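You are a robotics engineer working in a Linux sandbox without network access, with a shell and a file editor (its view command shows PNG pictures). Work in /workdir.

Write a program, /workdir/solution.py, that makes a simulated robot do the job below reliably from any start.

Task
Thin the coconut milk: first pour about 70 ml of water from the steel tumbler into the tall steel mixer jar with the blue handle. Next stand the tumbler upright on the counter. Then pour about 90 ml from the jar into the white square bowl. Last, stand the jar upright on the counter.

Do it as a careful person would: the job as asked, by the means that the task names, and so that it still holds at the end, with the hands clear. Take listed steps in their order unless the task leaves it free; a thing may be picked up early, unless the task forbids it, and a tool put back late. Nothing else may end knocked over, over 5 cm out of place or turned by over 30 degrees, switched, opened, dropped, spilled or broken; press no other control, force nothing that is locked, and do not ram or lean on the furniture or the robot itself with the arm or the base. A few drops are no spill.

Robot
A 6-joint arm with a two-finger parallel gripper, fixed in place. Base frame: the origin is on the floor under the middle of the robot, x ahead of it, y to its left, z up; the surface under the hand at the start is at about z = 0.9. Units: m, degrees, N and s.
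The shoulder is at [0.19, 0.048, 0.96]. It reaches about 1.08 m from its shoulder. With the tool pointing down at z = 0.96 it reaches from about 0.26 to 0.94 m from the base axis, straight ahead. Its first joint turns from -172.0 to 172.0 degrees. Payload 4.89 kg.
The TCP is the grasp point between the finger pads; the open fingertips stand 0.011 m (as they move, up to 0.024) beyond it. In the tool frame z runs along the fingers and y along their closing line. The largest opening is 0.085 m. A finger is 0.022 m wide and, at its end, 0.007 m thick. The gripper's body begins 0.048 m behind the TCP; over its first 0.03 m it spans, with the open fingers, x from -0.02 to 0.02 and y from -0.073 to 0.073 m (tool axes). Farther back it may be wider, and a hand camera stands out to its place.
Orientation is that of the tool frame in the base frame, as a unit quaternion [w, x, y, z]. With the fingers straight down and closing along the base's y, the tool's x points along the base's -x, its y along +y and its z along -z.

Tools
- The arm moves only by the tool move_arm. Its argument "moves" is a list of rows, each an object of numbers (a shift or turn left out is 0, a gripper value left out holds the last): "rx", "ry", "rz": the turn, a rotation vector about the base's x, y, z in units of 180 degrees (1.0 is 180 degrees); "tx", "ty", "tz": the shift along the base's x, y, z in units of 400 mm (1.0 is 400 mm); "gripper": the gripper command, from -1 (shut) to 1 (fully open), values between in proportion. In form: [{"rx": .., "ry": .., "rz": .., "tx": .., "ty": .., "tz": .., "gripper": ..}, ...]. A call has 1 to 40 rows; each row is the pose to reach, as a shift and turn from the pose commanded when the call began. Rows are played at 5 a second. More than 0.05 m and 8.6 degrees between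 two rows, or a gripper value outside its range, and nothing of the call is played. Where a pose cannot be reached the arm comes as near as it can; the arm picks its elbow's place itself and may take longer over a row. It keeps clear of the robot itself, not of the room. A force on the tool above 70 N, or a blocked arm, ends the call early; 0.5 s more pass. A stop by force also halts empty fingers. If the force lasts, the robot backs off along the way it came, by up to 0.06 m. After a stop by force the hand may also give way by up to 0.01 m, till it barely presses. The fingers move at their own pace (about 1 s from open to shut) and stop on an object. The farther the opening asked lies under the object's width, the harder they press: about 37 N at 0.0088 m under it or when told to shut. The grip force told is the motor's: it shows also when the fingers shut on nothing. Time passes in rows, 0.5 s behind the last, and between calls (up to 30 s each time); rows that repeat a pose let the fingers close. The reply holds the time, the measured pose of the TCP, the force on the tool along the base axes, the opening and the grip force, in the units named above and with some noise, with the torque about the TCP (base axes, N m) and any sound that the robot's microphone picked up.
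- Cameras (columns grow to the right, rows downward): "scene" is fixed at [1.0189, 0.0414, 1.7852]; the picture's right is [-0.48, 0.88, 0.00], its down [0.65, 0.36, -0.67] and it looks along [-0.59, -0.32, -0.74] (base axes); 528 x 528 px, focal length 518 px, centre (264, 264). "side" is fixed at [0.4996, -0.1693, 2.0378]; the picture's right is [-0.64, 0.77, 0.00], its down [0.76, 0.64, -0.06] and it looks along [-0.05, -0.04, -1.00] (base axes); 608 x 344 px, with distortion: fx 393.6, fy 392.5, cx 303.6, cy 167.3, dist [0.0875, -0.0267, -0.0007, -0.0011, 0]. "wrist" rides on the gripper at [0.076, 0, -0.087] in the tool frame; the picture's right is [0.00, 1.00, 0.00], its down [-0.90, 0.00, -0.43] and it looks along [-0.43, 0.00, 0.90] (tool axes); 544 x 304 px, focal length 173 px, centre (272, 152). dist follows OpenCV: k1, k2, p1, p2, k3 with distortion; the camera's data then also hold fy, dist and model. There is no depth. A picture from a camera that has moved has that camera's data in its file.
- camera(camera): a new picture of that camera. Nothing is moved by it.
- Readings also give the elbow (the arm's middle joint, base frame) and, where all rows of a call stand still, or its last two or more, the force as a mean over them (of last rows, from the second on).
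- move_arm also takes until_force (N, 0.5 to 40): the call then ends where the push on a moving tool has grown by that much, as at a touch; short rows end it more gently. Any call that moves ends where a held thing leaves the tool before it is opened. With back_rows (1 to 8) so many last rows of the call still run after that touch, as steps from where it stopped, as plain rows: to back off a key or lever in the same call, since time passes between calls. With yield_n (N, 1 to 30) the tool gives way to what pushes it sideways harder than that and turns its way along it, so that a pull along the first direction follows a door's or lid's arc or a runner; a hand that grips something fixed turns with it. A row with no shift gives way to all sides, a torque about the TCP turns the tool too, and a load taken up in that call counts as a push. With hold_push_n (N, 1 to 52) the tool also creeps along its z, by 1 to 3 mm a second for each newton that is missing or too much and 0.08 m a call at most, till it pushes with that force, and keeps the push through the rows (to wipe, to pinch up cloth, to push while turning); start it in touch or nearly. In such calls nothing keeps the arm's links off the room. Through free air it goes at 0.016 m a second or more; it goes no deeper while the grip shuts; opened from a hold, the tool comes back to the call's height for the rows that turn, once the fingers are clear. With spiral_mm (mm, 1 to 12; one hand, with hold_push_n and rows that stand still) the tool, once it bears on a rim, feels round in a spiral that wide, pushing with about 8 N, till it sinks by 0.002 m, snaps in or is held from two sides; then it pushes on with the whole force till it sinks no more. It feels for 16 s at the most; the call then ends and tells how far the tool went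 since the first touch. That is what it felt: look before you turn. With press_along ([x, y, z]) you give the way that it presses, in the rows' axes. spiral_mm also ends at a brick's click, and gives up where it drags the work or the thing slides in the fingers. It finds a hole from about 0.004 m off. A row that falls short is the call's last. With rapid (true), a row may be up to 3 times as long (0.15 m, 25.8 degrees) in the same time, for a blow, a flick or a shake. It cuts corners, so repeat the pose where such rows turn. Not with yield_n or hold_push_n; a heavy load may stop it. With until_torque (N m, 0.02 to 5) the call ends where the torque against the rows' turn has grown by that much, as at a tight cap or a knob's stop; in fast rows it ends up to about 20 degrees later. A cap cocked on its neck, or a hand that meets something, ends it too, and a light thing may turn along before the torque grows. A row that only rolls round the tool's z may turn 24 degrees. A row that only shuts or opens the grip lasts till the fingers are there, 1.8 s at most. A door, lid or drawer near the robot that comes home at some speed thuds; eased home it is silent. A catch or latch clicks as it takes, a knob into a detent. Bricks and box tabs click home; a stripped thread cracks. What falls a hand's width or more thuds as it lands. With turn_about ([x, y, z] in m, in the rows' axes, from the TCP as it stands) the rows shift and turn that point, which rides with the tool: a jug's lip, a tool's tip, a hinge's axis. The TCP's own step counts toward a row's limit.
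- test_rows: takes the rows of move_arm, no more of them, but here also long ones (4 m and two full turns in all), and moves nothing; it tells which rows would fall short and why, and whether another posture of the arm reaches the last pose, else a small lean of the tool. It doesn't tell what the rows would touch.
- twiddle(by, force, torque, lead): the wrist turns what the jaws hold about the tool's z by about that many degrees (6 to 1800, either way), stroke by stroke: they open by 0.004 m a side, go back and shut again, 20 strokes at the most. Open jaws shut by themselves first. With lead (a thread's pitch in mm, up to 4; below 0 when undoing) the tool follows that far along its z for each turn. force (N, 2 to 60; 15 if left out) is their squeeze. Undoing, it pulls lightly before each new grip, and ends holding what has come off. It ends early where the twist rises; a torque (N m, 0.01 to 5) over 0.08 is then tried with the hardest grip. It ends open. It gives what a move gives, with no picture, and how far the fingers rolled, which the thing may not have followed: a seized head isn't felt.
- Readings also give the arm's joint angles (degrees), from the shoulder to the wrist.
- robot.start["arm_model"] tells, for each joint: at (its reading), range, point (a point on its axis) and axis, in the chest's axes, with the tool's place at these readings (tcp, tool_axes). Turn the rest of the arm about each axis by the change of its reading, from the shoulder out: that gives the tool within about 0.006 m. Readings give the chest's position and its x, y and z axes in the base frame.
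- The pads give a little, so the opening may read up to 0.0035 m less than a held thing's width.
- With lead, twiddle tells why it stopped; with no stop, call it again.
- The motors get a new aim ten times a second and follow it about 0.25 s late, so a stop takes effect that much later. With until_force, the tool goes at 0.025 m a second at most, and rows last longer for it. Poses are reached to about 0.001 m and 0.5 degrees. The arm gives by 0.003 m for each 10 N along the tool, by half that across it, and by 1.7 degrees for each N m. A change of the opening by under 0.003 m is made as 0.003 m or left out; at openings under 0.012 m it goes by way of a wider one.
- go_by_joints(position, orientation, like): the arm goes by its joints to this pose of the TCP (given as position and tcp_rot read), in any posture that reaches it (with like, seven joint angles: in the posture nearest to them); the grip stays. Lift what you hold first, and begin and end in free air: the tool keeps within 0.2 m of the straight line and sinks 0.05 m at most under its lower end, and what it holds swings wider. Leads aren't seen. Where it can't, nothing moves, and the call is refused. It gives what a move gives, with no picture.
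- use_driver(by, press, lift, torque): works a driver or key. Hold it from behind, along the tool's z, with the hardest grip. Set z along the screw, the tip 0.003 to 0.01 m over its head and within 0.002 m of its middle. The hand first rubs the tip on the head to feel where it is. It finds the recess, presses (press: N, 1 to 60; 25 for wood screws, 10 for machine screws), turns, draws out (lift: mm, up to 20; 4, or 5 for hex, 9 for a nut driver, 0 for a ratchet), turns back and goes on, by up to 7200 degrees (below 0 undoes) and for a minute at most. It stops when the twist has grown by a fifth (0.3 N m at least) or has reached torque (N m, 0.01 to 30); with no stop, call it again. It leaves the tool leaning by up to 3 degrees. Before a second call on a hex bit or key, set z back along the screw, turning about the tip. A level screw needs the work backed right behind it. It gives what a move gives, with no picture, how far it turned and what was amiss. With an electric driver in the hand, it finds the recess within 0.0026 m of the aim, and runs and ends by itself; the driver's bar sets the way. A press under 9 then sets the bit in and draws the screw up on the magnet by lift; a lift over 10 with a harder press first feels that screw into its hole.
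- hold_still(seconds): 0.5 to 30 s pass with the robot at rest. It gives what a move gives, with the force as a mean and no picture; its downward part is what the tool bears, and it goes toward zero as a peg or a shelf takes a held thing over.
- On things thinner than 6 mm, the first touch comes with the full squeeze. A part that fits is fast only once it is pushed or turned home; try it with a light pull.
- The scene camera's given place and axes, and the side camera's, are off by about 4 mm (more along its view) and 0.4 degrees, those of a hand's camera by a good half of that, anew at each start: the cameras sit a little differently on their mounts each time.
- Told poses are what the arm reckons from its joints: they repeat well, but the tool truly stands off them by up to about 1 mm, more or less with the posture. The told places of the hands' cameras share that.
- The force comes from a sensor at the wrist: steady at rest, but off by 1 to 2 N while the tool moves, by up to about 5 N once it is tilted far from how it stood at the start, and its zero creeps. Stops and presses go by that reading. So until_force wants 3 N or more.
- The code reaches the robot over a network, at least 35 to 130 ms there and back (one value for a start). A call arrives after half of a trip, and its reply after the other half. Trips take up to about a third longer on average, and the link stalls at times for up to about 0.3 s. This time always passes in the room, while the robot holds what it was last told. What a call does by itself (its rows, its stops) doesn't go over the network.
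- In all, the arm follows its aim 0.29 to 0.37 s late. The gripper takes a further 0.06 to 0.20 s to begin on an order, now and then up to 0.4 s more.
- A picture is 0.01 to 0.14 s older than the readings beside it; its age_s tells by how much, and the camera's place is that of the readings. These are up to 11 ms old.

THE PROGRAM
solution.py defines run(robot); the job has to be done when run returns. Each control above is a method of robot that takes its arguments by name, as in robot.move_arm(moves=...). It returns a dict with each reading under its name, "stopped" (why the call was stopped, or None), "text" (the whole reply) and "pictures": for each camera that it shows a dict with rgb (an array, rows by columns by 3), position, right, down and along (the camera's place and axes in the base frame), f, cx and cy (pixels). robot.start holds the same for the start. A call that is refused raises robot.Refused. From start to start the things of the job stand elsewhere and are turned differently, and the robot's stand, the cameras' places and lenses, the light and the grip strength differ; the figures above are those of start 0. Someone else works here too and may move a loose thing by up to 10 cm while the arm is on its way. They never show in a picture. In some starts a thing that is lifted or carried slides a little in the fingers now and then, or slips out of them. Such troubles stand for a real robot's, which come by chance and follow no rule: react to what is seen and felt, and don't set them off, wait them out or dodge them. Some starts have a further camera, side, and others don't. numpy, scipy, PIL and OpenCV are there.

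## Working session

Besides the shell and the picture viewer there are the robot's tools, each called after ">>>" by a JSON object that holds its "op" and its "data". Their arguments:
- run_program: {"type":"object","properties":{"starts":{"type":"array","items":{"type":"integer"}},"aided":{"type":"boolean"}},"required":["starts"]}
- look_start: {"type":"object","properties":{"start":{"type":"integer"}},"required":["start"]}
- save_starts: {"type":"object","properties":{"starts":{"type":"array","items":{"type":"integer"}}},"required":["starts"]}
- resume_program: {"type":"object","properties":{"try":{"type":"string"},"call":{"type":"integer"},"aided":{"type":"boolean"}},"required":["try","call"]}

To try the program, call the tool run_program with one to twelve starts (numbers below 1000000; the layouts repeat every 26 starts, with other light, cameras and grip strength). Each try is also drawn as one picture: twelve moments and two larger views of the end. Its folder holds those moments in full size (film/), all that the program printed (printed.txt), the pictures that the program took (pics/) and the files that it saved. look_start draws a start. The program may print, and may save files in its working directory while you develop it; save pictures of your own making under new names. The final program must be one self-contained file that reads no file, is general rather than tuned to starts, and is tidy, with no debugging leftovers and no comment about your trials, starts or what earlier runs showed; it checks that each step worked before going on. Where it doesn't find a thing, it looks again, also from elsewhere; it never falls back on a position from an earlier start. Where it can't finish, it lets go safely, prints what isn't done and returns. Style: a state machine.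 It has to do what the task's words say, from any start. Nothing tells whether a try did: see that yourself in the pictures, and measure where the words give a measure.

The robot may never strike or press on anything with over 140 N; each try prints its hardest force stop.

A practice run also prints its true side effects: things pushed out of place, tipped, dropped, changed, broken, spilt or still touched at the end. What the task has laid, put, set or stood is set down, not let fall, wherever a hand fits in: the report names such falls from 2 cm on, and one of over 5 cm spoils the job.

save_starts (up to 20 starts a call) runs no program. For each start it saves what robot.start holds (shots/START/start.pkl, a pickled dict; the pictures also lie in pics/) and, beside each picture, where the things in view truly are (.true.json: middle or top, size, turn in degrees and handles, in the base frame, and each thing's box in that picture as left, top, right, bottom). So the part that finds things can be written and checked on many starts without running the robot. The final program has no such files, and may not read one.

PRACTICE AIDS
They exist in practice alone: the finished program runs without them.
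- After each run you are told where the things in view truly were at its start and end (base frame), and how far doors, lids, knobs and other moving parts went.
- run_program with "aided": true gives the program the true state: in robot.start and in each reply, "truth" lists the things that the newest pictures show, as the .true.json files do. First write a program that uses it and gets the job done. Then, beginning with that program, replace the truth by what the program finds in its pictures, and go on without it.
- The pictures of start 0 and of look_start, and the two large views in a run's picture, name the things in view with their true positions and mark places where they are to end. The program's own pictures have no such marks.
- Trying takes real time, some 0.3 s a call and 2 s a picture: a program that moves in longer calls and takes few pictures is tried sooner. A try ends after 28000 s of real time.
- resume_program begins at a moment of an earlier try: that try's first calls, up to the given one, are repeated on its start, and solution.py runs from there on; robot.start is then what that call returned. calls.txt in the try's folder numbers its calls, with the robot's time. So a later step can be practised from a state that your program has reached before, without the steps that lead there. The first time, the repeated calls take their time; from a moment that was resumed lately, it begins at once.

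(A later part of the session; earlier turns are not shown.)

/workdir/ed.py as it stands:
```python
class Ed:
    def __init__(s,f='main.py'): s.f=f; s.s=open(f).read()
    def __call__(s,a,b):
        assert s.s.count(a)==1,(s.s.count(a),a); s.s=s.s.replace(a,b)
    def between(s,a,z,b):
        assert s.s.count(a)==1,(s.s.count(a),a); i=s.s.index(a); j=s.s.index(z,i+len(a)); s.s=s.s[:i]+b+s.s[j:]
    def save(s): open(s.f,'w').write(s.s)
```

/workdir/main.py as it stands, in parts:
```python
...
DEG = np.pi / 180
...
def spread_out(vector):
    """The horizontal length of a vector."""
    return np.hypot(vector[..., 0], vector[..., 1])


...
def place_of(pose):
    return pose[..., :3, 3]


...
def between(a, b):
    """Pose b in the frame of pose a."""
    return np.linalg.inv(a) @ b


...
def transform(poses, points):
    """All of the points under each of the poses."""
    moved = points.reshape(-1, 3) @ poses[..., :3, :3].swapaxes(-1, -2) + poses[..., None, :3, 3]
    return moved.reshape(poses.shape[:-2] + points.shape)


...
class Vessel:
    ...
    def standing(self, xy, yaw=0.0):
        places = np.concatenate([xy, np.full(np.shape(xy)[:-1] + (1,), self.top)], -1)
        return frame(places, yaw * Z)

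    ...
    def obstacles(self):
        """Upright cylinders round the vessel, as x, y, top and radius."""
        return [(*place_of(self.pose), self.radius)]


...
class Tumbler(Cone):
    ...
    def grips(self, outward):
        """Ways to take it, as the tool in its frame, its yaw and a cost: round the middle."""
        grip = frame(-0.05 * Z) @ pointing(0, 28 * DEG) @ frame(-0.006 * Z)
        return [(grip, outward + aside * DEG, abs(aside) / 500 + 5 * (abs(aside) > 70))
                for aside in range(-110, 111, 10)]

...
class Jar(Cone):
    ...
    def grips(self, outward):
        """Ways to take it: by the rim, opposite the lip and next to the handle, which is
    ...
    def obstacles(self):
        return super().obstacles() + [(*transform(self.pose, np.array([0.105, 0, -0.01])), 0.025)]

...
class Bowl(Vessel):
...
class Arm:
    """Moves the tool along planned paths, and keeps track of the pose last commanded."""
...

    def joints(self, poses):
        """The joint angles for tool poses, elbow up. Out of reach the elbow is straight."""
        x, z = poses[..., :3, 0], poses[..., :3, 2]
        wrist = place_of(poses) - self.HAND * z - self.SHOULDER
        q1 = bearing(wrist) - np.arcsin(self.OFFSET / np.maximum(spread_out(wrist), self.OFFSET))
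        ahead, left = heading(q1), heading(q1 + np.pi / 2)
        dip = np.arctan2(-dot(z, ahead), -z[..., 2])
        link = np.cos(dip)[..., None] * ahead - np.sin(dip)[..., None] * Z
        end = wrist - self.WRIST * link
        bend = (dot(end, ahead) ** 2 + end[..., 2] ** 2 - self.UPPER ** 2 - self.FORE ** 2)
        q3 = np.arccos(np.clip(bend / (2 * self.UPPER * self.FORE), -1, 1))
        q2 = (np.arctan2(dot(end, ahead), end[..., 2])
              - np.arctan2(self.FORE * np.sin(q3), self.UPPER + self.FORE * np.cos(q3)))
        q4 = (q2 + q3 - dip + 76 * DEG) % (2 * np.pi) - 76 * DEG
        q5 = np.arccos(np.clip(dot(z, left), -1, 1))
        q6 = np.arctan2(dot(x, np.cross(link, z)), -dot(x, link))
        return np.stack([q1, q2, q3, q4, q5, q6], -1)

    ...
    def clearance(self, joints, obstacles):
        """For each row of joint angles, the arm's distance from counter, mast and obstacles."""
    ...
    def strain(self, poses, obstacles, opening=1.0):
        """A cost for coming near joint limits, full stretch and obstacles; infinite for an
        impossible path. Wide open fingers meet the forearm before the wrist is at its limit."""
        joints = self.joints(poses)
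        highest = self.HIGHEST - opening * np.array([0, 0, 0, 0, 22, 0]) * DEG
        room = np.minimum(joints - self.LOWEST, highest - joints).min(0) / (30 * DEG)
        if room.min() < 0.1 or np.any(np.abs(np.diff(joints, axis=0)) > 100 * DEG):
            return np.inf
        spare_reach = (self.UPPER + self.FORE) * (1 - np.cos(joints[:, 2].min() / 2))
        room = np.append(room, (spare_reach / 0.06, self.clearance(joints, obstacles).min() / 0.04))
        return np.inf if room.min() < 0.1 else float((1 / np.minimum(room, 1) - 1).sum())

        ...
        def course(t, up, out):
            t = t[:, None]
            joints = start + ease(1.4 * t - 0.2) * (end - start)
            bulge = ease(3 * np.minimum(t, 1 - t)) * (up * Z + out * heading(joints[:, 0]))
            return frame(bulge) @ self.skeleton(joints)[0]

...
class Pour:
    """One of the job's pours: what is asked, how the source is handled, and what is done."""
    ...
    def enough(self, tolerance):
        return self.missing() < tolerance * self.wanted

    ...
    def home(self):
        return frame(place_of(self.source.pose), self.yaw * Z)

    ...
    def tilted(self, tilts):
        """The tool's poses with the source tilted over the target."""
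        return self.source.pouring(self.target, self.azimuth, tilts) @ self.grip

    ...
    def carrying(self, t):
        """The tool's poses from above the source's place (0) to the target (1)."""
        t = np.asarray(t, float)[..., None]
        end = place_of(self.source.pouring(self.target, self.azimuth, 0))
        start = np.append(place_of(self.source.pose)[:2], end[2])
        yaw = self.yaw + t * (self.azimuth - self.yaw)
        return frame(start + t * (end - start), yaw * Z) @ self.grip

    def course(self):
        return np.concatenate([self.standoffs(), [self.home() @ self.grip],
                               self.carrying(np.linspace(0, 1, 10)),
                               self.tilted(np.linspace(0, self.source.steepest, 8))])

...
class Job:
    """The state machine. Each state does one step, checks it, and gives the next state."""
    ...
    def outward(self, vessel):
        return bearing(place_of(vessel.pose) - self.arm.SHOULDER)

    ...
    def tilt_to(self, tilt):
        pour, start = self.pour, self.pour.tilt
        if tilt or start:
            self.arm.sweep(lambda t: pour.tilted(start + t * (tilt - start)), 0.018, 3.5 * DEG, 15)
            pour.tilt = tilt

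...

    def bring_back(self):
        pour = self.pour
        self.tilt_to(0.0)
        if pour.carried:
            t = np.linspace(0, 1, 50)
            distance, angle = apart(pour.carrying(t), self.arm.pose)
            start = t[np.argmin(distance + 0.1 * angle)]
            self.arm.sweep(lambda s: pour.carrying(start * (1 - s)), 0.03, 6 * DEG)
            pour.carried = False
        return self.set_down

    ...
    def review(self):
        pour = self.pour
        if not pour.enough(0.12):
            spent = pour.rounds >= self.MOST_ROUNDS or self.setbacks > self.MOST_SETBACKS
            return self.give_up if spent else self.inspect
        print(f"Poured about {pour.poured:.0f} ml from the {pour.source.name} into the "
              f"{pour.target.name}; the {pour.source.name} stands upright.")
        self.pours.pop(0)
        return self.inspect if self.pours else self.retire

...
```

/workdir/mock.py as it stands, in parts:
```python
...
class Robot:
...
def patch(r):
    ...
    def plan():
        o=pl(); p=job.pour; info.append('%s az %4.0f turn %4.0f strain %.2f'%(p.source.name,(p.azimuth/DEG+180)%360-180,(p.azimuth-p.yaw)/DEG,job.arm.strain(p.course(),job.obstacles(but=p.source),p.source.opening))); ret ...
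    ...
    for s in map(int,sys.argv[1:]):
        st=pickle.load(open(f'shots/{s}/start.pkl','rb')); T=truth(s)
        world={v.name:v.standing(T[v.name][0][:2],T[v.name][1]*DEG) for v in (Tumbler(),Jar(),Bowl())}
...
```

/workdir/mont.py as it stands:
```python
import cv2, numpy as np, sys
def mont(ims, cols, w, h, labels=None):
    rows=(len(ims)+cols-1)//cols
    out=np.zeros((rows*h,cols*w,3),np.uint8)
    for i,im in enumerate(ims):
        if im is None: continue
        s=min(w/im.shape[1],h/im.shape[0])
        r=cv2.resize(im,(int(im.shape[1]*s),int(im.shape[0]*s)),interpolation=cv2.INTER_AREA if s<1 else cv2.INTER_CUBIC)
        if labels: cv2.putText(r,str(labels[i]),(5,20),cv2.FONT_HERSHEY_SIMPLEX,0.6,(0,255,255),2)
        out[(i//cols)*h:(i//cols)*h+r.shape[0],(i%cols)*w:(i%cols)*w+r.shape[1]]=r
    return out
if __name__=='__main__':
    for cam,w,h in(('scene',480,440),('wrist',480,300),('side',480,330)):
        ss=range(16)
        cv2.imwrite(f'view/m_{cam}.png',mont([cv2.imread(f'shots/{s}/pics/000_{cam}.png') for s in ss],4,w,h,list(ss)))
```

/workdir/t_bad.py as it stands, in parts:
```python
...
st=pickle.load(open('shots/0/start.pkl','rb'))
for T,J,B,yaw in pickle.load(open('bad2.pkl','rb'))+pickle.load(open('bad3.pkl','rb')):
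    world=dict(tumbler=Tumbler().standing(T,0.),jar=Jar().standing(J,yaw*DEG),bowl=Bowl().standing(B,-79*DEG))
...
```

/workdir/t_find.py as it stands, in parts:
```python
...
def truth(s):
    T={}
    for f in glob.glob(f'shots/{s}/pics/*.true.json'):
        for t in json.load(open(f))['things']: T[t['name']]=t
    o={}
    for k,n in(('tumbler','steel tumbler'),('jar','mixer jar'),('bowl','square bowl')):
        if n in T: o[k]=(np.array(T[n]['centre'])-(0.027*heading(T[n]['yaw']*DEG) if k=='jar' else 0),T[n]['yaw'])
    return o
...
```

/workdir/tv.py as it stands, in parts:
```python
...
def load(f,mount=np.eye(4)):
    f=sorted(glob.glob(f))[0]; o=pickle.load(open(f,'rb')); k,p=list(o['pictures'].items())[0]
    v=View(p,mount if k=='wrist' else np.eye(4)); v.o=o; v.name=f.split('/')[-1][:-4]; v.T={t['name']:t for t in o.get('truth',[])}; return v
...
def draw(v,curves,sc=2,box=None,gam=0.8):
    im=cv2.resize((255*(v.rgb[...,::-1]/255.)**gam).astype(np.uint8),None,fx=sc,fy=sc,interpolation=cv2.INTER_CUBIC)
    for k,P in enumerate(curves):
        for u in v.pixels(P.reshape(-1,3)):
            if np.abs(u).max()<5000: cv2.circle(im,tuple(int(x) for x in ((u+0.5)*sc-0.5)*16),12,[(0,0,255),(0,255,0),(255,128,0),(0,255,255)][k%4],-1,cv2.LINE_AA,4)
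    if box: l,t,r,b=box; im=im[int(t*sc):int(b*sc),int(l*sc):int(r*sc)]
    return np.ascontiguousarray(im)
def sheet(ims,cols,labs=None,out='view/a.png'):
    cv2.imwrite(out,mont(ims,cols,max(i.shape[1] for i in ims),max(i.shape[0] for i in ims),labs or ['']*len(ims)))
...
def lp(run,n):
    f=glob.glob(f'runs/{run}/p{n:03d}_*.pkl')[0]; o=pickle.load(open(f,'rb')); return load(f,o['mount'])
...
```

View /workdir/runs/038_start144/film.png

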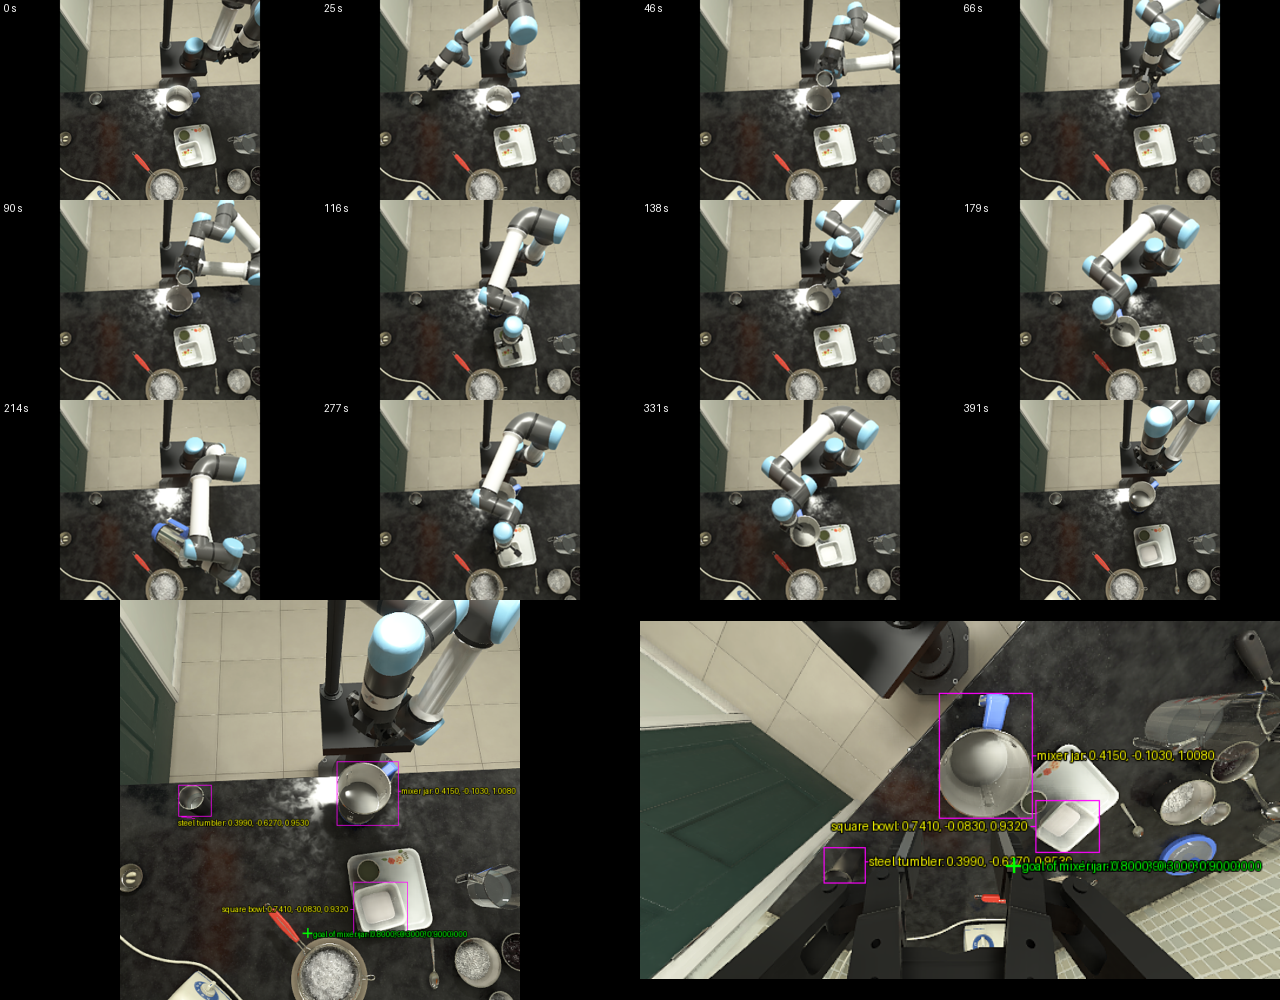

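```bash
cd /workdir && cat > _a.py <<'E'
from tv import *
v=lp('038_start144',17); p=v.o['pour']
class R: pass
r=R(); r.start=pickle.load(open('shots/14/start.pkl','rb')); a=Arm(r)
T,J=Tumbler(),Jar(); T.pose=v.o['vessels']['tumbler']; J.pose=v.o['vessels']['jar']
P=Pour(T,J,70); P.yaw,P.azimuth=p['yaw'],p['azimuth']
for g in ('planned_grip','grip'):
    P.grip=p[g]; print(g)
    poses=np.concatenate([P.tilted(np.array([22,15,10,5,0])*DEG),P.carrying(np.linspace(1,0,8))])
    q=a.joints(poses); w=spread_out(place_of(poses)-a.HAND*poses[:,:3,2]-a.SHOULDER)
    print(np.c_[q/DEG,w*1e3,1e3*a.clearance(q,[])].round(0))
for n in (7,17): print(lp('038_start144',n).o['reading']['joint angles'])
s=load('runs/038_start144/p008*')
ims=[draw(s,[np.array([[x,y,0.9] for y in np.arange(-0.9,0.4,0.02)]) for x in (0.25,0.3,0.35)],2)]
sheet(ims,1)
E
python3 _a.py
```

```text
planned_grip
[[-67. -51. 121.  99.  62. 140. 183. 113.]
 [-74. -56. 125. 101.  54. 136. 165. 121.]
 [-80. -61. 128. 100.  47. 133. 154. 132.]
 [-87. -65. 131.  97.  40. 128. 146. 148.]
 [-94. -70. 132.  89.  32. 120. 139. 129.]
 [-94. -70. 132.  89.  32. 120. 139. 129.]
 [-88. -56. 136. 119.  38. 137. 172. 105.]
 [-86. -43. 135. 137.  42. 144. 217.  72.]
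 [-84. -31. 131. 150.  47. 150. 268.  66.]
 [-83. -20. 126. 159.  51. 154. 323.  70.]
 [-83. -10. 119. 164.  55. 158. 380.  71.]
 [-82.  -0. 111. 168.  60. 162. 440.  72.]
 [-81.   8. 102. 169.  64. 165. 501.  50.]]
grip
[[ -83.  -61.  124.   92.   47.  128.  150.  140.]
 [-100.  -69.  124.   69.   35.  107.  136.  132.]
 [-110.  -72.  122.   51.   29.   90.  128.   76.]
 [-110.  -74.  126.   52.   24.   90.  122.   67.]
 [-110.  -76.  129.   54.   19.   90.  118.   57.]
 [-110.  -76.  129.   54.   19.   90.  118.   57.]
 [-100.  -66.  140.  110.   23.  128.  152.  135.]
 [ -92.  -46.  141.  149.   32.  147.  197.   69.]
 [ -89.  -31.  138.  166.   39.  155.  248.   54.]
 [ -87.  -18.  132.  176.   45.  160.  303.   61.]
 [ -85.   -8.  124.  182.   50.  163.  360.   65.]
 [ -84.    1.  116.  185.   56.  166.  419.   68.]
 [ -83.   10.  106.  185.   61.  169.  480.   43.]]
[-95.2, -70.7, 0.0, 132.1, 87.4, 31.3, 119.4]
[-81.6, -60.1, 0.0, 124.1, 92.6, 48.5, 129.4]
```

View /workdir/view/a.png

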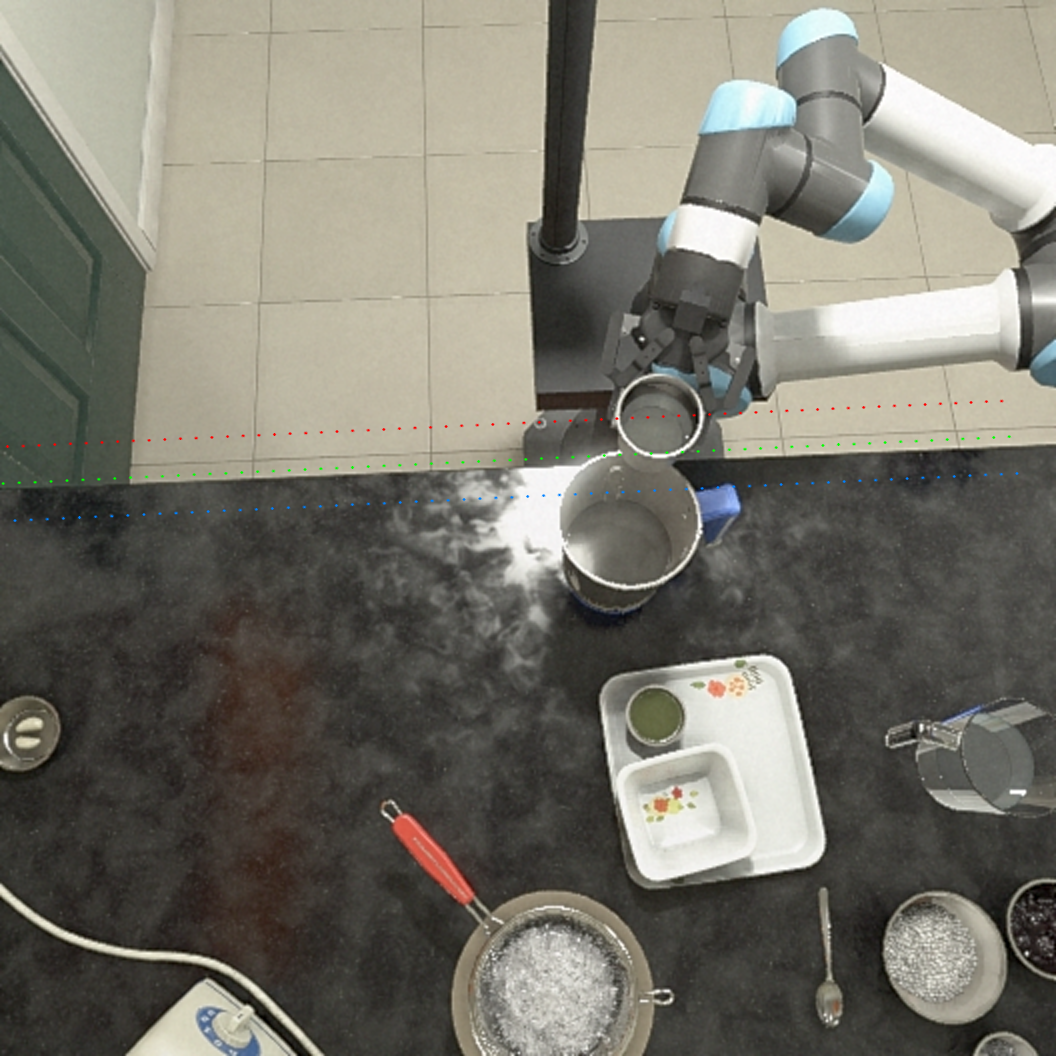

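```bash
cd /workdir; cat t_plan.py; cat > t_room.py <<'E'
from mock import *
from t_find import truth
np.set_printoptions(precision=0,suppress=True,linewidth=200)
for s in range(16):
    st=pickle.load(open(f'shots/{s}/start.pkl','rb')); T=truth(s)
    world={v.name:v.standing(T[v.name][0][:2],T[v.name][1]*DEG) for v in (Tumbler(),Jar(),Bowl())}
    r=Robot(st,world); patch(r); r.job=j=M.Job(r)
    for v in j.vessels: v.pose=world[v.name]
    for p in list(j.pours):
        j.pours=[p]; j.plan(); a=j.arm; c=p.course(); q=a.joints(c)
        w=spread_out(place_of(c)-a.HAND*c[:,:3,2]-a.SHOULDER)
        if p.source.name=='tumbler' or len(sys.argv)>1: print(s,p.source.name,'pick aside %4.0f pour aside %4.0f'%(((p.yaw-j.outward(p.source))/DEG+180)%360-180,((p.azimuth-j.outward(p.target))/DEG+180)%360-180),'room',np.minimum(q-a.LOWEST,a.HIGHEST-q).min(0)/DEG,'wrist %.0f clear %.0f'%(1e3*(w.min()-a.OFFSET),1e3*a.clearance(q,j.obstacles(but=p.source)).min()))
E
python3 t_room.py
```

```text
from mock import *
rng=np.random.default_rng(int(sys.argv[1])); N=int(sys.argv[2]); m=float(sys.argv[3])
st=pickle.load(open('shots/0/start.pkl','rb')); bad=[]; S=[]
for i in range(N):
    while True:
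        B=np.array([rng.choice([.741,.791,.841]),rng.choice([-.083,-.133,-.183])])
        T=B+rng.uniform((-0.40-m,-0.63-m),(-0.15+m,-0.38+m)); J=B+rng.uniform((-0.345-m,-0.36-m),(-0.22+m,-0.01+m))
        if np.linalg.norm(T-J)>0.19 and np.linalg.norm(J-B)>0.25: break
    yaw=rng.uniform(-180,180)
    world=dict(tumbler=Tumbler().standing(T,0.),jar=Jar().standing(J,yaw*DEG),bowl=Bowl().standing(B,-79*DEG))
    r=Robot(st,world); patch(r); r.job=j=M.Job(r)
    for v in j.vessels: v.pose=world[v.name]
    for p in list(j.pours):
        j.pours=[p]
        try: j.plan(); S.append(j.arm.strain(p.course(),j.obstacles(but=p.source),p.source.opening))
        except Trouble as e: bad.append((T,J,B,yaw)); print(i,p.source.name,T.round(2),J.round(2),B,round(yaw))
print(len(bad),np.percentile(S,[50,90,97,100]).round(1)); pickle.dump(bad,open('bad%s.pkl'%sys.argv[1],'wb'))
0 tumbler pick aside   20 pour aside   10 room [80. 42. 30. 71. 22. 19.] wrist 56 clear 25
1 tumbler pick aside   30 pour aside   20 room [89. 64. 42. 93. 30. 24.] wrist 223 clear 34
2 tumbler pick aside   60 pour aside   50 room [ 79.  65.  48. 112.  16.  58.] wrist 197 clear 34
3 tumbler pick aside   30 pour aside   20 room [88. 67. 42. 91. 30. 25.] wrist 224 clear 35
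4 tumbler pick aside   70 pour aside   60 room [ 85.  70.  46. 108.  17.  68.] wrist 241 clear 37
5 tumbler pick aside   10 pour aside   30 room [76. 52. 42. 72. 16.  9.] wrist 78 clear 23
6 tumbler pick aside   70 pour aside   60 room [ 88.  67.  39. 133.  17.  62.] wrist 478 clear 44
7 tumbler pick aside   70 pour aside   60 room [ 74.  76.  59. 119.  17.  66.] wrist 298 clear 34
8 tumbler pick aside   70 pour aside   50 room [ 84.  69.  46. 124.  17.  56.] wrist 234 clear 35
9 tumbler pick aside   10 pour aside   10 room [80. 72. 32. 64. 40. 11.] wrist 175 clear 14
10 tumbler pick aside   30 pour aside   20 room [88. 68. 41. 90. 29. 24.] wrist 279 clear 31
11 tumbler pick aside   70 pour aside   50 room [ 81.  71.  50. 121.  17.  57.] wrist 223 clear 41
12 tumbler pick aside   10 pour aside   10 room [74. 54. 24. 60. 29. 13.] wrist 94 clear 16
13 tumbler pick aside   30 pour aside   20 room [ 92.  52.  36. 102.  33.  22.] wrist 295 clear 32
14 tumbler pick aside   10 pour aside   10 room [68. 32. 32. 66. 16. 10.] wrist 16 clear 17
15 tumbler pick aside   30 pour aside   20 room [80. 74. 40. 85. 27. 25.] wrist 200 clear 15
```

```bash
cd /workdir; cp main.py main_v38.py && cat > _a.py <<'E'
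from ed import Ed
rep=Ed('main.py')
rep.between('''        """A cost for coming near joint limits, full stretch and obstacles; infinite for an''','''        joints = self.joints(poses)
        highest''','''        """A cost for coming near joint limits, obstacles, full stretch and the dead zone above
        the shoulder; infinite for an impossible path. Wide open fingers meet the forearm before
        the wrist is at its limit."""
''')
rep('''        room = np.append(room, (spare_reach / 0.06, self.clearance(joints, obstacles).min() / 0.04))
''','''        off_shoulder = spread_out(self.wrist(poses)).min() - self.OFFSET
        clearance = self.clearance(joints, obstacles).min()
        room = np.append(room, (spare_reach / 0.06, off_shoulder / 0.08, clearance / 0.04))
''')
rep('''    def joints(self, poses):
''','''    def wrist(self, poses):
        """The wrist's place for tool poses, from the shoulder."""
        return transform(poses, -self.HAND * Z) - self.SHOULDER

    def joints(self, poses):
''')
rep('''        x, z = poses[..., :3, 0], poses[..., :3, 2]
        wrist = place_of(poses) - self.HAND * z - self.SHOULDER
''','''        x, z, wrist = poses[..., :3, 0], poses[..., :3, 2], self.wrist(poses)
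''')
rep.save()
E
grep -q "def wrist" main.py || python3 _a.py; python3 t_room.py; python3 t_plan.py 1 100 0
```

```text
0 tumbler pick aside   20 pour aside   20 room [75. 48. 35. 71. 17. 19.] wrist 84 clear 25
1 tumbler pick aside   30 pour aside   20 room [89. 64. 42. 93. 30. 24.] wrist 223 clear 34
2 tumbler pick aside   60 pour aside   50 room [ 79.  65.  48. 112.  16.  58.] wrist 197 clear 34
3 tumbler pick aside   30 pour aside   20 room [88. 67. 42. 91. 30. 25.] wrist 224 clear 35
4 tumbler pick aside   70 pour aside   60 room [ 85.  70.  46. 108.  17.  68.] wrist 241 clear 37
5 tumbler pick aside   10 pour aside   30 room [76. 52. 42. 72. 16.  9.] wrist 78 clear 23
6 tumbler pick aside   70 pour aside   60 room [ 88.  67.  39. 133.  17.  62.] wrist 478 clear 44
7 tumbler pick aside   70 pour aside   60 room [ 74.  76.  59. 119.  17.  66.] wrist 298 clear 34
8 tumbler pick aside   70 pour aside   50 room [ 84.  69.  46. 124.  17.  56.] wrist 234 clear 35
9 tumbler pick aside   10 pour aside   10 room [80. 72. 32. 64. 40. 11.] wrist 175 clear 14
10 tumbler pick aside   30 pour aside   20 room [88. 68. 41. 90. 29. 24.] wrist 279 clear 31
11 tumbler pick aside   70 pour aside   50 room [ 81.  71.  50. 121.  17.  57.] wrist 223 clear 41
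12 tumbler pick aside   10 pour aside   10 room [74. 54. 24. 60. 29. 13.] wrist 94 clear 16
13 tumbler pick aside   30 pour aside   20 room [ 92.  52.  36. 102.  33.  22.] wrist 295 clear 32
14 tumbler pick aside   10 pour aside   50 room [78. 69. 37. 66. 16. 10.] wrist 187 clear 17
15 tumbler pick aside   30 pour aside   20 room [80. 74. 40. 85. 27. 25.] wrist 200 clear 15
0 [1.1 2.4 3.5 5.6]
```

```bash
cd /workdir && cat > _a.py <<'E'
from ed import Ed
rep=Ed('main.py')
rep('''    def bring_back(self):
        pour = self.pour
        self.tilt_to(0.0)
        if pour.carried:
            t = np.linspace(0, 1, 50)
''','''    def bring_back(self):
        """Rights the source and carries it home. Where making up for a slide in the fingers
        would take the arm out of its range, the tool keeps to the planned way."""
        pour, t = self.pour, np.linspace(0, 1, 50)
        if pour.carried:
            if self.arm.strain(pour.carrying(t), [], pour.source.opening) == np.inf:
                pour.grip = pour.planned_grip
            self.tilt_to(0.0)
''')
rep('pour.enough(0.12)','pour.enough(0.1)')
rep.save()
E
python3 _a.py; grep -n "\.tilt\b" main.py; python3 mock.py $(seq 0 15) | cut -c1-170; python3 t_plan.py 2 100 0.04; ls dev
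```

```text
773:        self.tilt = 0.0
834:                 for a, b, pause in zip([self.tilt] + stages, stages, pauses)]
972:        return pour.tilt - np.arccos(pose[2, 2])
982:        pour, start = self.pour, self.pour.tilt
985:            pour.tilt = tilt
990:        self.arm.play(pour.tilted(pour.tilt + (tilt - pour.tilt) * pour.RAMP))
991:        pour.tilt = tilt
1037:        pour.planned_grip, pour.tilt = pour.grip, 0.0
1197:                self.pour.tilt = tilt if tilt > 10 * DEG else 0.0
0 t 163 calls 56 pics 44 cpu 1.7 ['tumbler az  -10 turn   22 strain 1.93', 'jar az   49 turn   89 strain 0.41'] []
1 t 166 calls 56 pics 44 cpu 1.6 ['tumbler az  -20 turn    5 strain 0.41', 'jar az   60 turn   32 strain 1.10'] []
2 t 170 calls 56 pics 44 cpu 1.0 ['tumbler az   24 turn   18 strain 1.07', 'jar az   49 turn  101 strain 0.41'] []
3 t 161 calls 55 pics 44 cpu 0.8 ['tumbler az  -18 turn    6 strain 0.37', 'jar az   60 turn   90 strain 1.10'] []
4 t 168 calls 56 pics 44 cpu 0.9 ['tumbler az   47 turn   29 strain 0.87', 'jar az   64 turn   71 strain 0.87'] []
5 t 173 calls 56 pics 44 cpu 1.0 ['tumbler az   17 turn   69 strain 4.09', 'jar az   53 turn   78 strain 0.25'] []
6 t 169 calls 56 pics 44 cpu 1.0 ['tumbler az   22 turn    2 strain 0.98', 'jar az   74 turn  156 strain 2.05'] []
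7 t 167 calls 56 pics 44 cpu 0.9 ['tumbler az   17 turn   -9 strain 0.91', 'jar az   49 turn  -86 strain 0.41'] []
8 t 166 calls 56 pics 44 cpu 1.0 ['tumbler az   28 turn   11 strain 0.93', 'jar az   64 turn   74 strain 0.87'] []
9 t 165 calls 56 pics 44 cpu 1.0 ['tumbler az  -28 turn   24 strain 3.59', 'jar az   49 turn   90 strain 0.41'] []
10 t 169 calls 56 pics 44 cpu 0.9 ['tumbler az  -15 turn    8 strain 0.62', 'jar az   57 turn  -37 strain 2.01'] []
11 t 158 calls 56 pics 44 cpu 1.0 ['tumbler az   21 turn   -1 strain 0.79', 'jar az   53 turn    7 strain 0.25'] []
12 t 165 calls 56 pics 44 cpu 1.0 ['tumbler az  -26 turn   27 strain 3.24', 'jar az   49 turn   85 strain 0.41'] []
13 t 180 calls 58 pics 44 cpu 0.9 ['tumbler az  -24 turn    1 strain 0.95', 'jar az   56 turn  167 strain 2.01'] []
14 t 168 calls 56 pics 42 cpu 1.0 ['tumbler az   30 turn   82 strain 4.21', 'jar az   53 turn   87 strain 0.25'] []
15 t 176 calls 58 pics 44 cpu 0.9 ['tumbler az  -28 turn   -0 strain 2.01', 'jar az   64 turn  175 strain 0.94'] []
14 tumbler [ 0.73 -0.61] [ 0.52 -0.46] [ 0.841 -0.083] -40
54 tumbler [ 0.68 -0.62] [ 0.45 -0.51] [ 0.791 -0.133] -61
63 tumbler [ 0.56 -0.79] [ 0.36 -0.15] [ 0.741 -0.133] 142
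72 tumbler [ 0.67 -0.66] [ 0.47 -0.49] [ 0.791 -0.183] 108
4 [ 1.5  3.1  4.5 10.4]
base.py
cal.py
dips.py
e1.py
e2.py
e3.py
e4.py
e5.py
e6.py
e7.py
faults.py
feats.pkl
follow_jar.pkl
follow_tumbler.pkl
held.pkl
hooks.py
main_014.py
prec.pkl
probe_paths.py
probe_w.py
resume.py
retire.py
shores.pkl
vis.py
```

```bash
cd /workdir && cat > _a.py <<'E'
from mock import *
np.set_printoptions(precision=0,suppress=True,linewidth=200)
st=pickle.load(open('shots/0/start.pkl','rb'))
for T,J,B,yaw in pickle.load(open('bad2.pkl','rb')):
    world=dict(tumbler=Tumbler().standing(T,0.),jar=Jar().standing(J,yaw*DEG),bowl=Bowl().standing(B,-79*DEG))
    r=Robot(st,world); patch(r); r.job=j=M.Job(r)
    for v in j.vessels[:2]: v.pose=world[v.name]
    print(T.round(2).tolist(),J.round(2).tolist()); p=j.pour; a=j.arm
    try: j.plan(); print('OK without bowl',(p.yaw-j.outward(p.source))/DEG)
    except Trouble: pass
    for g,y,c in p.source.grips(j.outward(p.source))[::2]:
        p.grip,p.yaw,p.azimuth=g,y,j.outward(p.target)+30*DEG
        c=p.course()[:4]; q=a.joints(c)
        print('  aside %4.0f'%((y-j.outward(p.source))/DEG),q.min(0)/DEG,q.max(0)/DEG,'clear',1e3*a.clearance(q,j.obstacles(but=p.source)),1e3*a.clearance(q,[]))
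E
python3 _a.py
```

```text
[0.73, -0.61] [0.52, -0.46]
  aside -110 [-38.  65.   0.  27. 141. -46.] [-34.  79.   0.  42. 144. -41.] clear [ 22.  -5. -43.   8.] [55. 40. 24. 78.]
  aside  -90 [-37.  65.   0.  53. 150. -79.] [-32.  81.   0.  71. 152. -68.] clear [ 42.  15. -30.  61.] [56. 37. 28. 78.]
  aside  -70 [ -37.   55.    0.   92.  148. -120.] [ -31.   66.   47.  135.  151. -109.] clear [ 54.  15. -35.  54.] [104.  79.  44.  73.]
  aside  -50 [ -40.   43.   43.  138.  134. -149.] [ -34.   57.   70.  168.  139. -143.] clear [  3. -13. -50.  91.] [169.  75.  36. 167.]
  aside  -30 [ -44.   35.   58.  156.  115. -166.] [ -41.   53.   85.  187.  118. -164.] clear [-39. -50. -50.  81.] [152.  60.  24. 190.]
  aside  -10 [ -50.   30.   66.  162.   92. -179.] [ -50.   50.   94.  195.   92. -179.] clear [-19. -42. -50.  66.] [145.  56.  20. 163.]
  aside   10 [-60.  29.  66. 160.  65. 166.] [-57.  49.  95. 192.  69. 168.] clear [-30. -45. -48.  68.] [111.  59.  23. 140.]
  aside   30 [-68.  32.  60. 148.  43. 146.] [-62.  51.  87. 178.  48. 151.] clear [-19. -25. -48.  79.] [ 98.  73.  34. 135.]
  aside   50 [-71.  38.  46. 118.  30. 113.] [-65.  53.  74. 149.  33. 124.] clear [ -2. -12. -19. 114.] [107.  79.  44. 147.]
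  aside   70 [-71.  55.   0.  57.  28.  71.] [-65.  63.  47.  99.  29.  83.] clear [42. 33. 23. 83.] [140.  79.  44.  83.]
  aside   90 [-69.  63.   0.  28.  35.  43.] [-64.  79.   0.  43.  38.  49.] clear [-11.   4.   8.  50.] [80. 43. 36. 83.]
  aside  110 [-66.  64.   0.  14.  47.  26.] [-62.  78.   0.  28.  50.  30.] clear [-22. -16. -27.  -1.] [56. 40. 19. 80.]
[0.68, -0.62] [0.45, -0.51]
  aside -110 [-41.  64.   0.  26. 141. -46.] [-36.  79.   0.  41. 144. -40.] clear [56. 41. 15. 35.] [56. 41. 28. 80.]
  aside  -90 [-39.  64.   0.  52. 150. -78.] [-34.  78.  21.  81. 152. -67.] clear [57. 39. 28. 80.] [57. 39. 44. 80.]
  aside  -70 [ -40.   50.   26.  105.  149. -120.] [ -34.   59.   55.  139.  151. -108.] clear [106.  72.  23. 109.] [116.  79.  44. 109.]
  aside  -50 [ -42.   40.   51.  142.  135. -148.] [ -36.   54.   75.  171.  139. -143.] clear [ 61.  44.  -4. 101.] [169.  76.  36. 181.]
  aside  -30 [ -47.   32.   65.  158.  114. -166.] [ -43.   50.   90.  189.  118. -164.] clear [  8. -10. -50.  81.] [152.  60.  24. 177.]
  aside  -10 [ -53.   27.   72.  164.   91. -179.] [ -53.   47.   99.  197.   92. -179.] clear [  6. -16. -50.  78.] [125.  56.  20. 139.]
  aside   10 [-64.  26.  72. 162.  65. 166.] [-60.  47.  99. 194.  68. 168.] clear [-18. -44. -48.  68.] [ 91.  59.  23. 116.]
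  aside   30 [-71.  29.  66. 150.  43. 145.] [-65.  48.  92. 180.  47. 151.] clear [-24. -48. -48.  79.] [ 76.  73.  34. 109.]
  aside   50 [-75.  35.  54. 120.  30. 111.] [-68.  50.  79. 151.  32. 123.] clear [-23. -38. -48. 114.] [ 82.  79.  44. 118.]
  aside   70 [-75.  50.  13.  61.  28.  70.] [-69.  56.  55. 102.  30.  82.] clear [ -9.   3. -28. 135.] [136.  79.  44. 137.]
  aside   90 [-73.  62.   0.  26.  35.  42.] [-67.  78.   0.  42.  39.  48.] clear [-25.   1.  12.  72.] [ 82.  60.  37. 114.]
  aside  110 [-69.  63.   0.  13.  48.  26.] [-65.  78.   0.  28.  51.  29.] clear [-22.  -7.   2.  24.] [58. 43. 23. 81.]
[0.56, -0.79] [0.36, -0.15]
  aside -110 [-54.  65.   0.  28. 141. -46.] [-49.  80.   0.  42. 144. -41.] clear [-60. -60. -60. -60.] [53. 38. 18. 76.]
  aside  -90 [-52.  66.   0.  54. 150. -79.] [-47.  81.   0.  72. 152. -69.] clear [-60. -60. -60. -60.] [53. 36. 27. 75.]
  aside  -70 [ -53.   64.    0.   94.  148. -120.] [ -47.   71.   33.  127.  151. -110.] clear [-60. -60. -60. -60.] [79. 74. 44. 70.]
  aside  -50 [ -55.   48.   28.  131.  134. -149.] [ -50.   63.   60.  163.  138. -143.] clear [-40. -60. -60. -60.] [121.  75.  36. 105.]
  aside  -30 [ -59.   39.   48.  151.  115. -166.] [ -56.   57.   77.  183.  118. -164.] clear [-15. -42. -60. -32.] [152.  60.  24. 173.]
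  aside  -10 [ -65.   34.   57.  158.   92. -179.] [ -65.   54.   87.  191.   92. -179.] clear [-14. -37. -54. -29.] [114.  56.  20. 135.]
  aside   10 [-75.  33.  57. 156.  66. 167.] [-71.  53.  88. 189.  69. 168.] clear [-23. -36. -46. -33.] [ 78.  58.  23. 111.]
  aside   30 [-82.  37.  50. 144.  44. 147.] [-76.  55.  79. 174.  49. 152.] clear [-21. -24. -32. -33.] [ 63.  71.  33. 105.]
  aside   50 [-85.  44.  33. 114.  30. 115.] [-79.  58.  65. 146.  33. 126.] clear [-12. -16. -23. -25.] [ 73.  79.  44. 122.]
  aside   70 [-85.  64.   0.  59.  28.  73.] [-80.  69.  33.  94.  29.  85.] clear [-14. -17. -25. -24.] [139.  79.  44. 160.]
  aside   90 [-84.  64.   0.  30.  35.  44.] [-79.  79.   0.  45.  37.  50.] clear [-18. -20. -27. -25.] [120.  57.  31. 161.]
  aside  110 [-80.  65.   0.  15.  47.  27.] [-77.  79.   0.  29.  49.  30.] clear [-25. -26. -31. -28.] [ 98.  34.  13. 129.]
[0.67, -0.66] [0.47, -0.49]
  aside -110 [-43.  64.   0.  27. 141. -46.] [-38.  79.   0.  42. 144. -41.] clear [  1. -15. -45.   8.] [55. 40. 24. 79.]
  aside  -90 [-42.  65.   0.  53. 150. -79.] [-36.  81.   0.  71. 152. -68.] clear [ 19.   1. -36.  46.] [56. 38. 28. 78.]
  aside  -70 [ -42.   55.    6.   96.  149. -120.] [ -36.   63.   48.  135.  151. -109.] clear [ 52.  10. -41.  44.] [106.  79.  44.  82.]
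  aside  -50 [ -45.   43.   44.  139.  134. -149.] [ -39.   57.   70.  169.  139. -143.] clear [  4. -18. -50.  91.] [169.  75.  36. 127.]
  aside  -30 [ -49.   35.   59.  156.  114. -166.] [ -45.   52.   85.  187.  118. -164.] clear [-49. -50. -50.  81.] [152.  60.  24. 185.]
  aside  -10 [ -55.   30.   66.  162.   92. -179.] [ -55.   49.   94.  195.   92. -179.] clear [-43. -48. -50.  66.] [129.  56.  20. 146.]
  aside   10 [-65.  29.  67. 160.  65. 166.] [-62.  49.  95. 193.  69. 168.] clear [-29. -48. -48.  68.] [ 94.  59.  23. 122.]
  aside   30 [-73.  32.  61. 148.  43. 146.] [-67.  50.  88. 178.  48. 151.] clear [ -4. -23. -48.  79.] [ 80.  73.  34. 116.]
  aside   50 [-76.  38.  47. 119.  30. 112.] [-70.  52.  74. 150.  33. 124.] clear [ 37.  21. -17. 115.] [ 88.  79.  44. 127.]
  aside   70 [-76.  54.   0.  57.  28.  71.] [-70.  63.  48. 100.  29.  83.] clear [84. 77. 32. 36.] [147.  79.  44. 112.]
  aside   90 [-74.  63.   0.  27.  35.  43.] [-69.  79.   0.  43.  38.  49.] clear [  9.  -3. -12.  36.] [ 81.  58.  36. 111.]
  aside  110 [-71.  64.   0.  14.  47.  26.] [-67.  78.   0.  28.  50.  29.] clear [-17.  -9. -10.   3.] [75. 40. 19. 80.]
```

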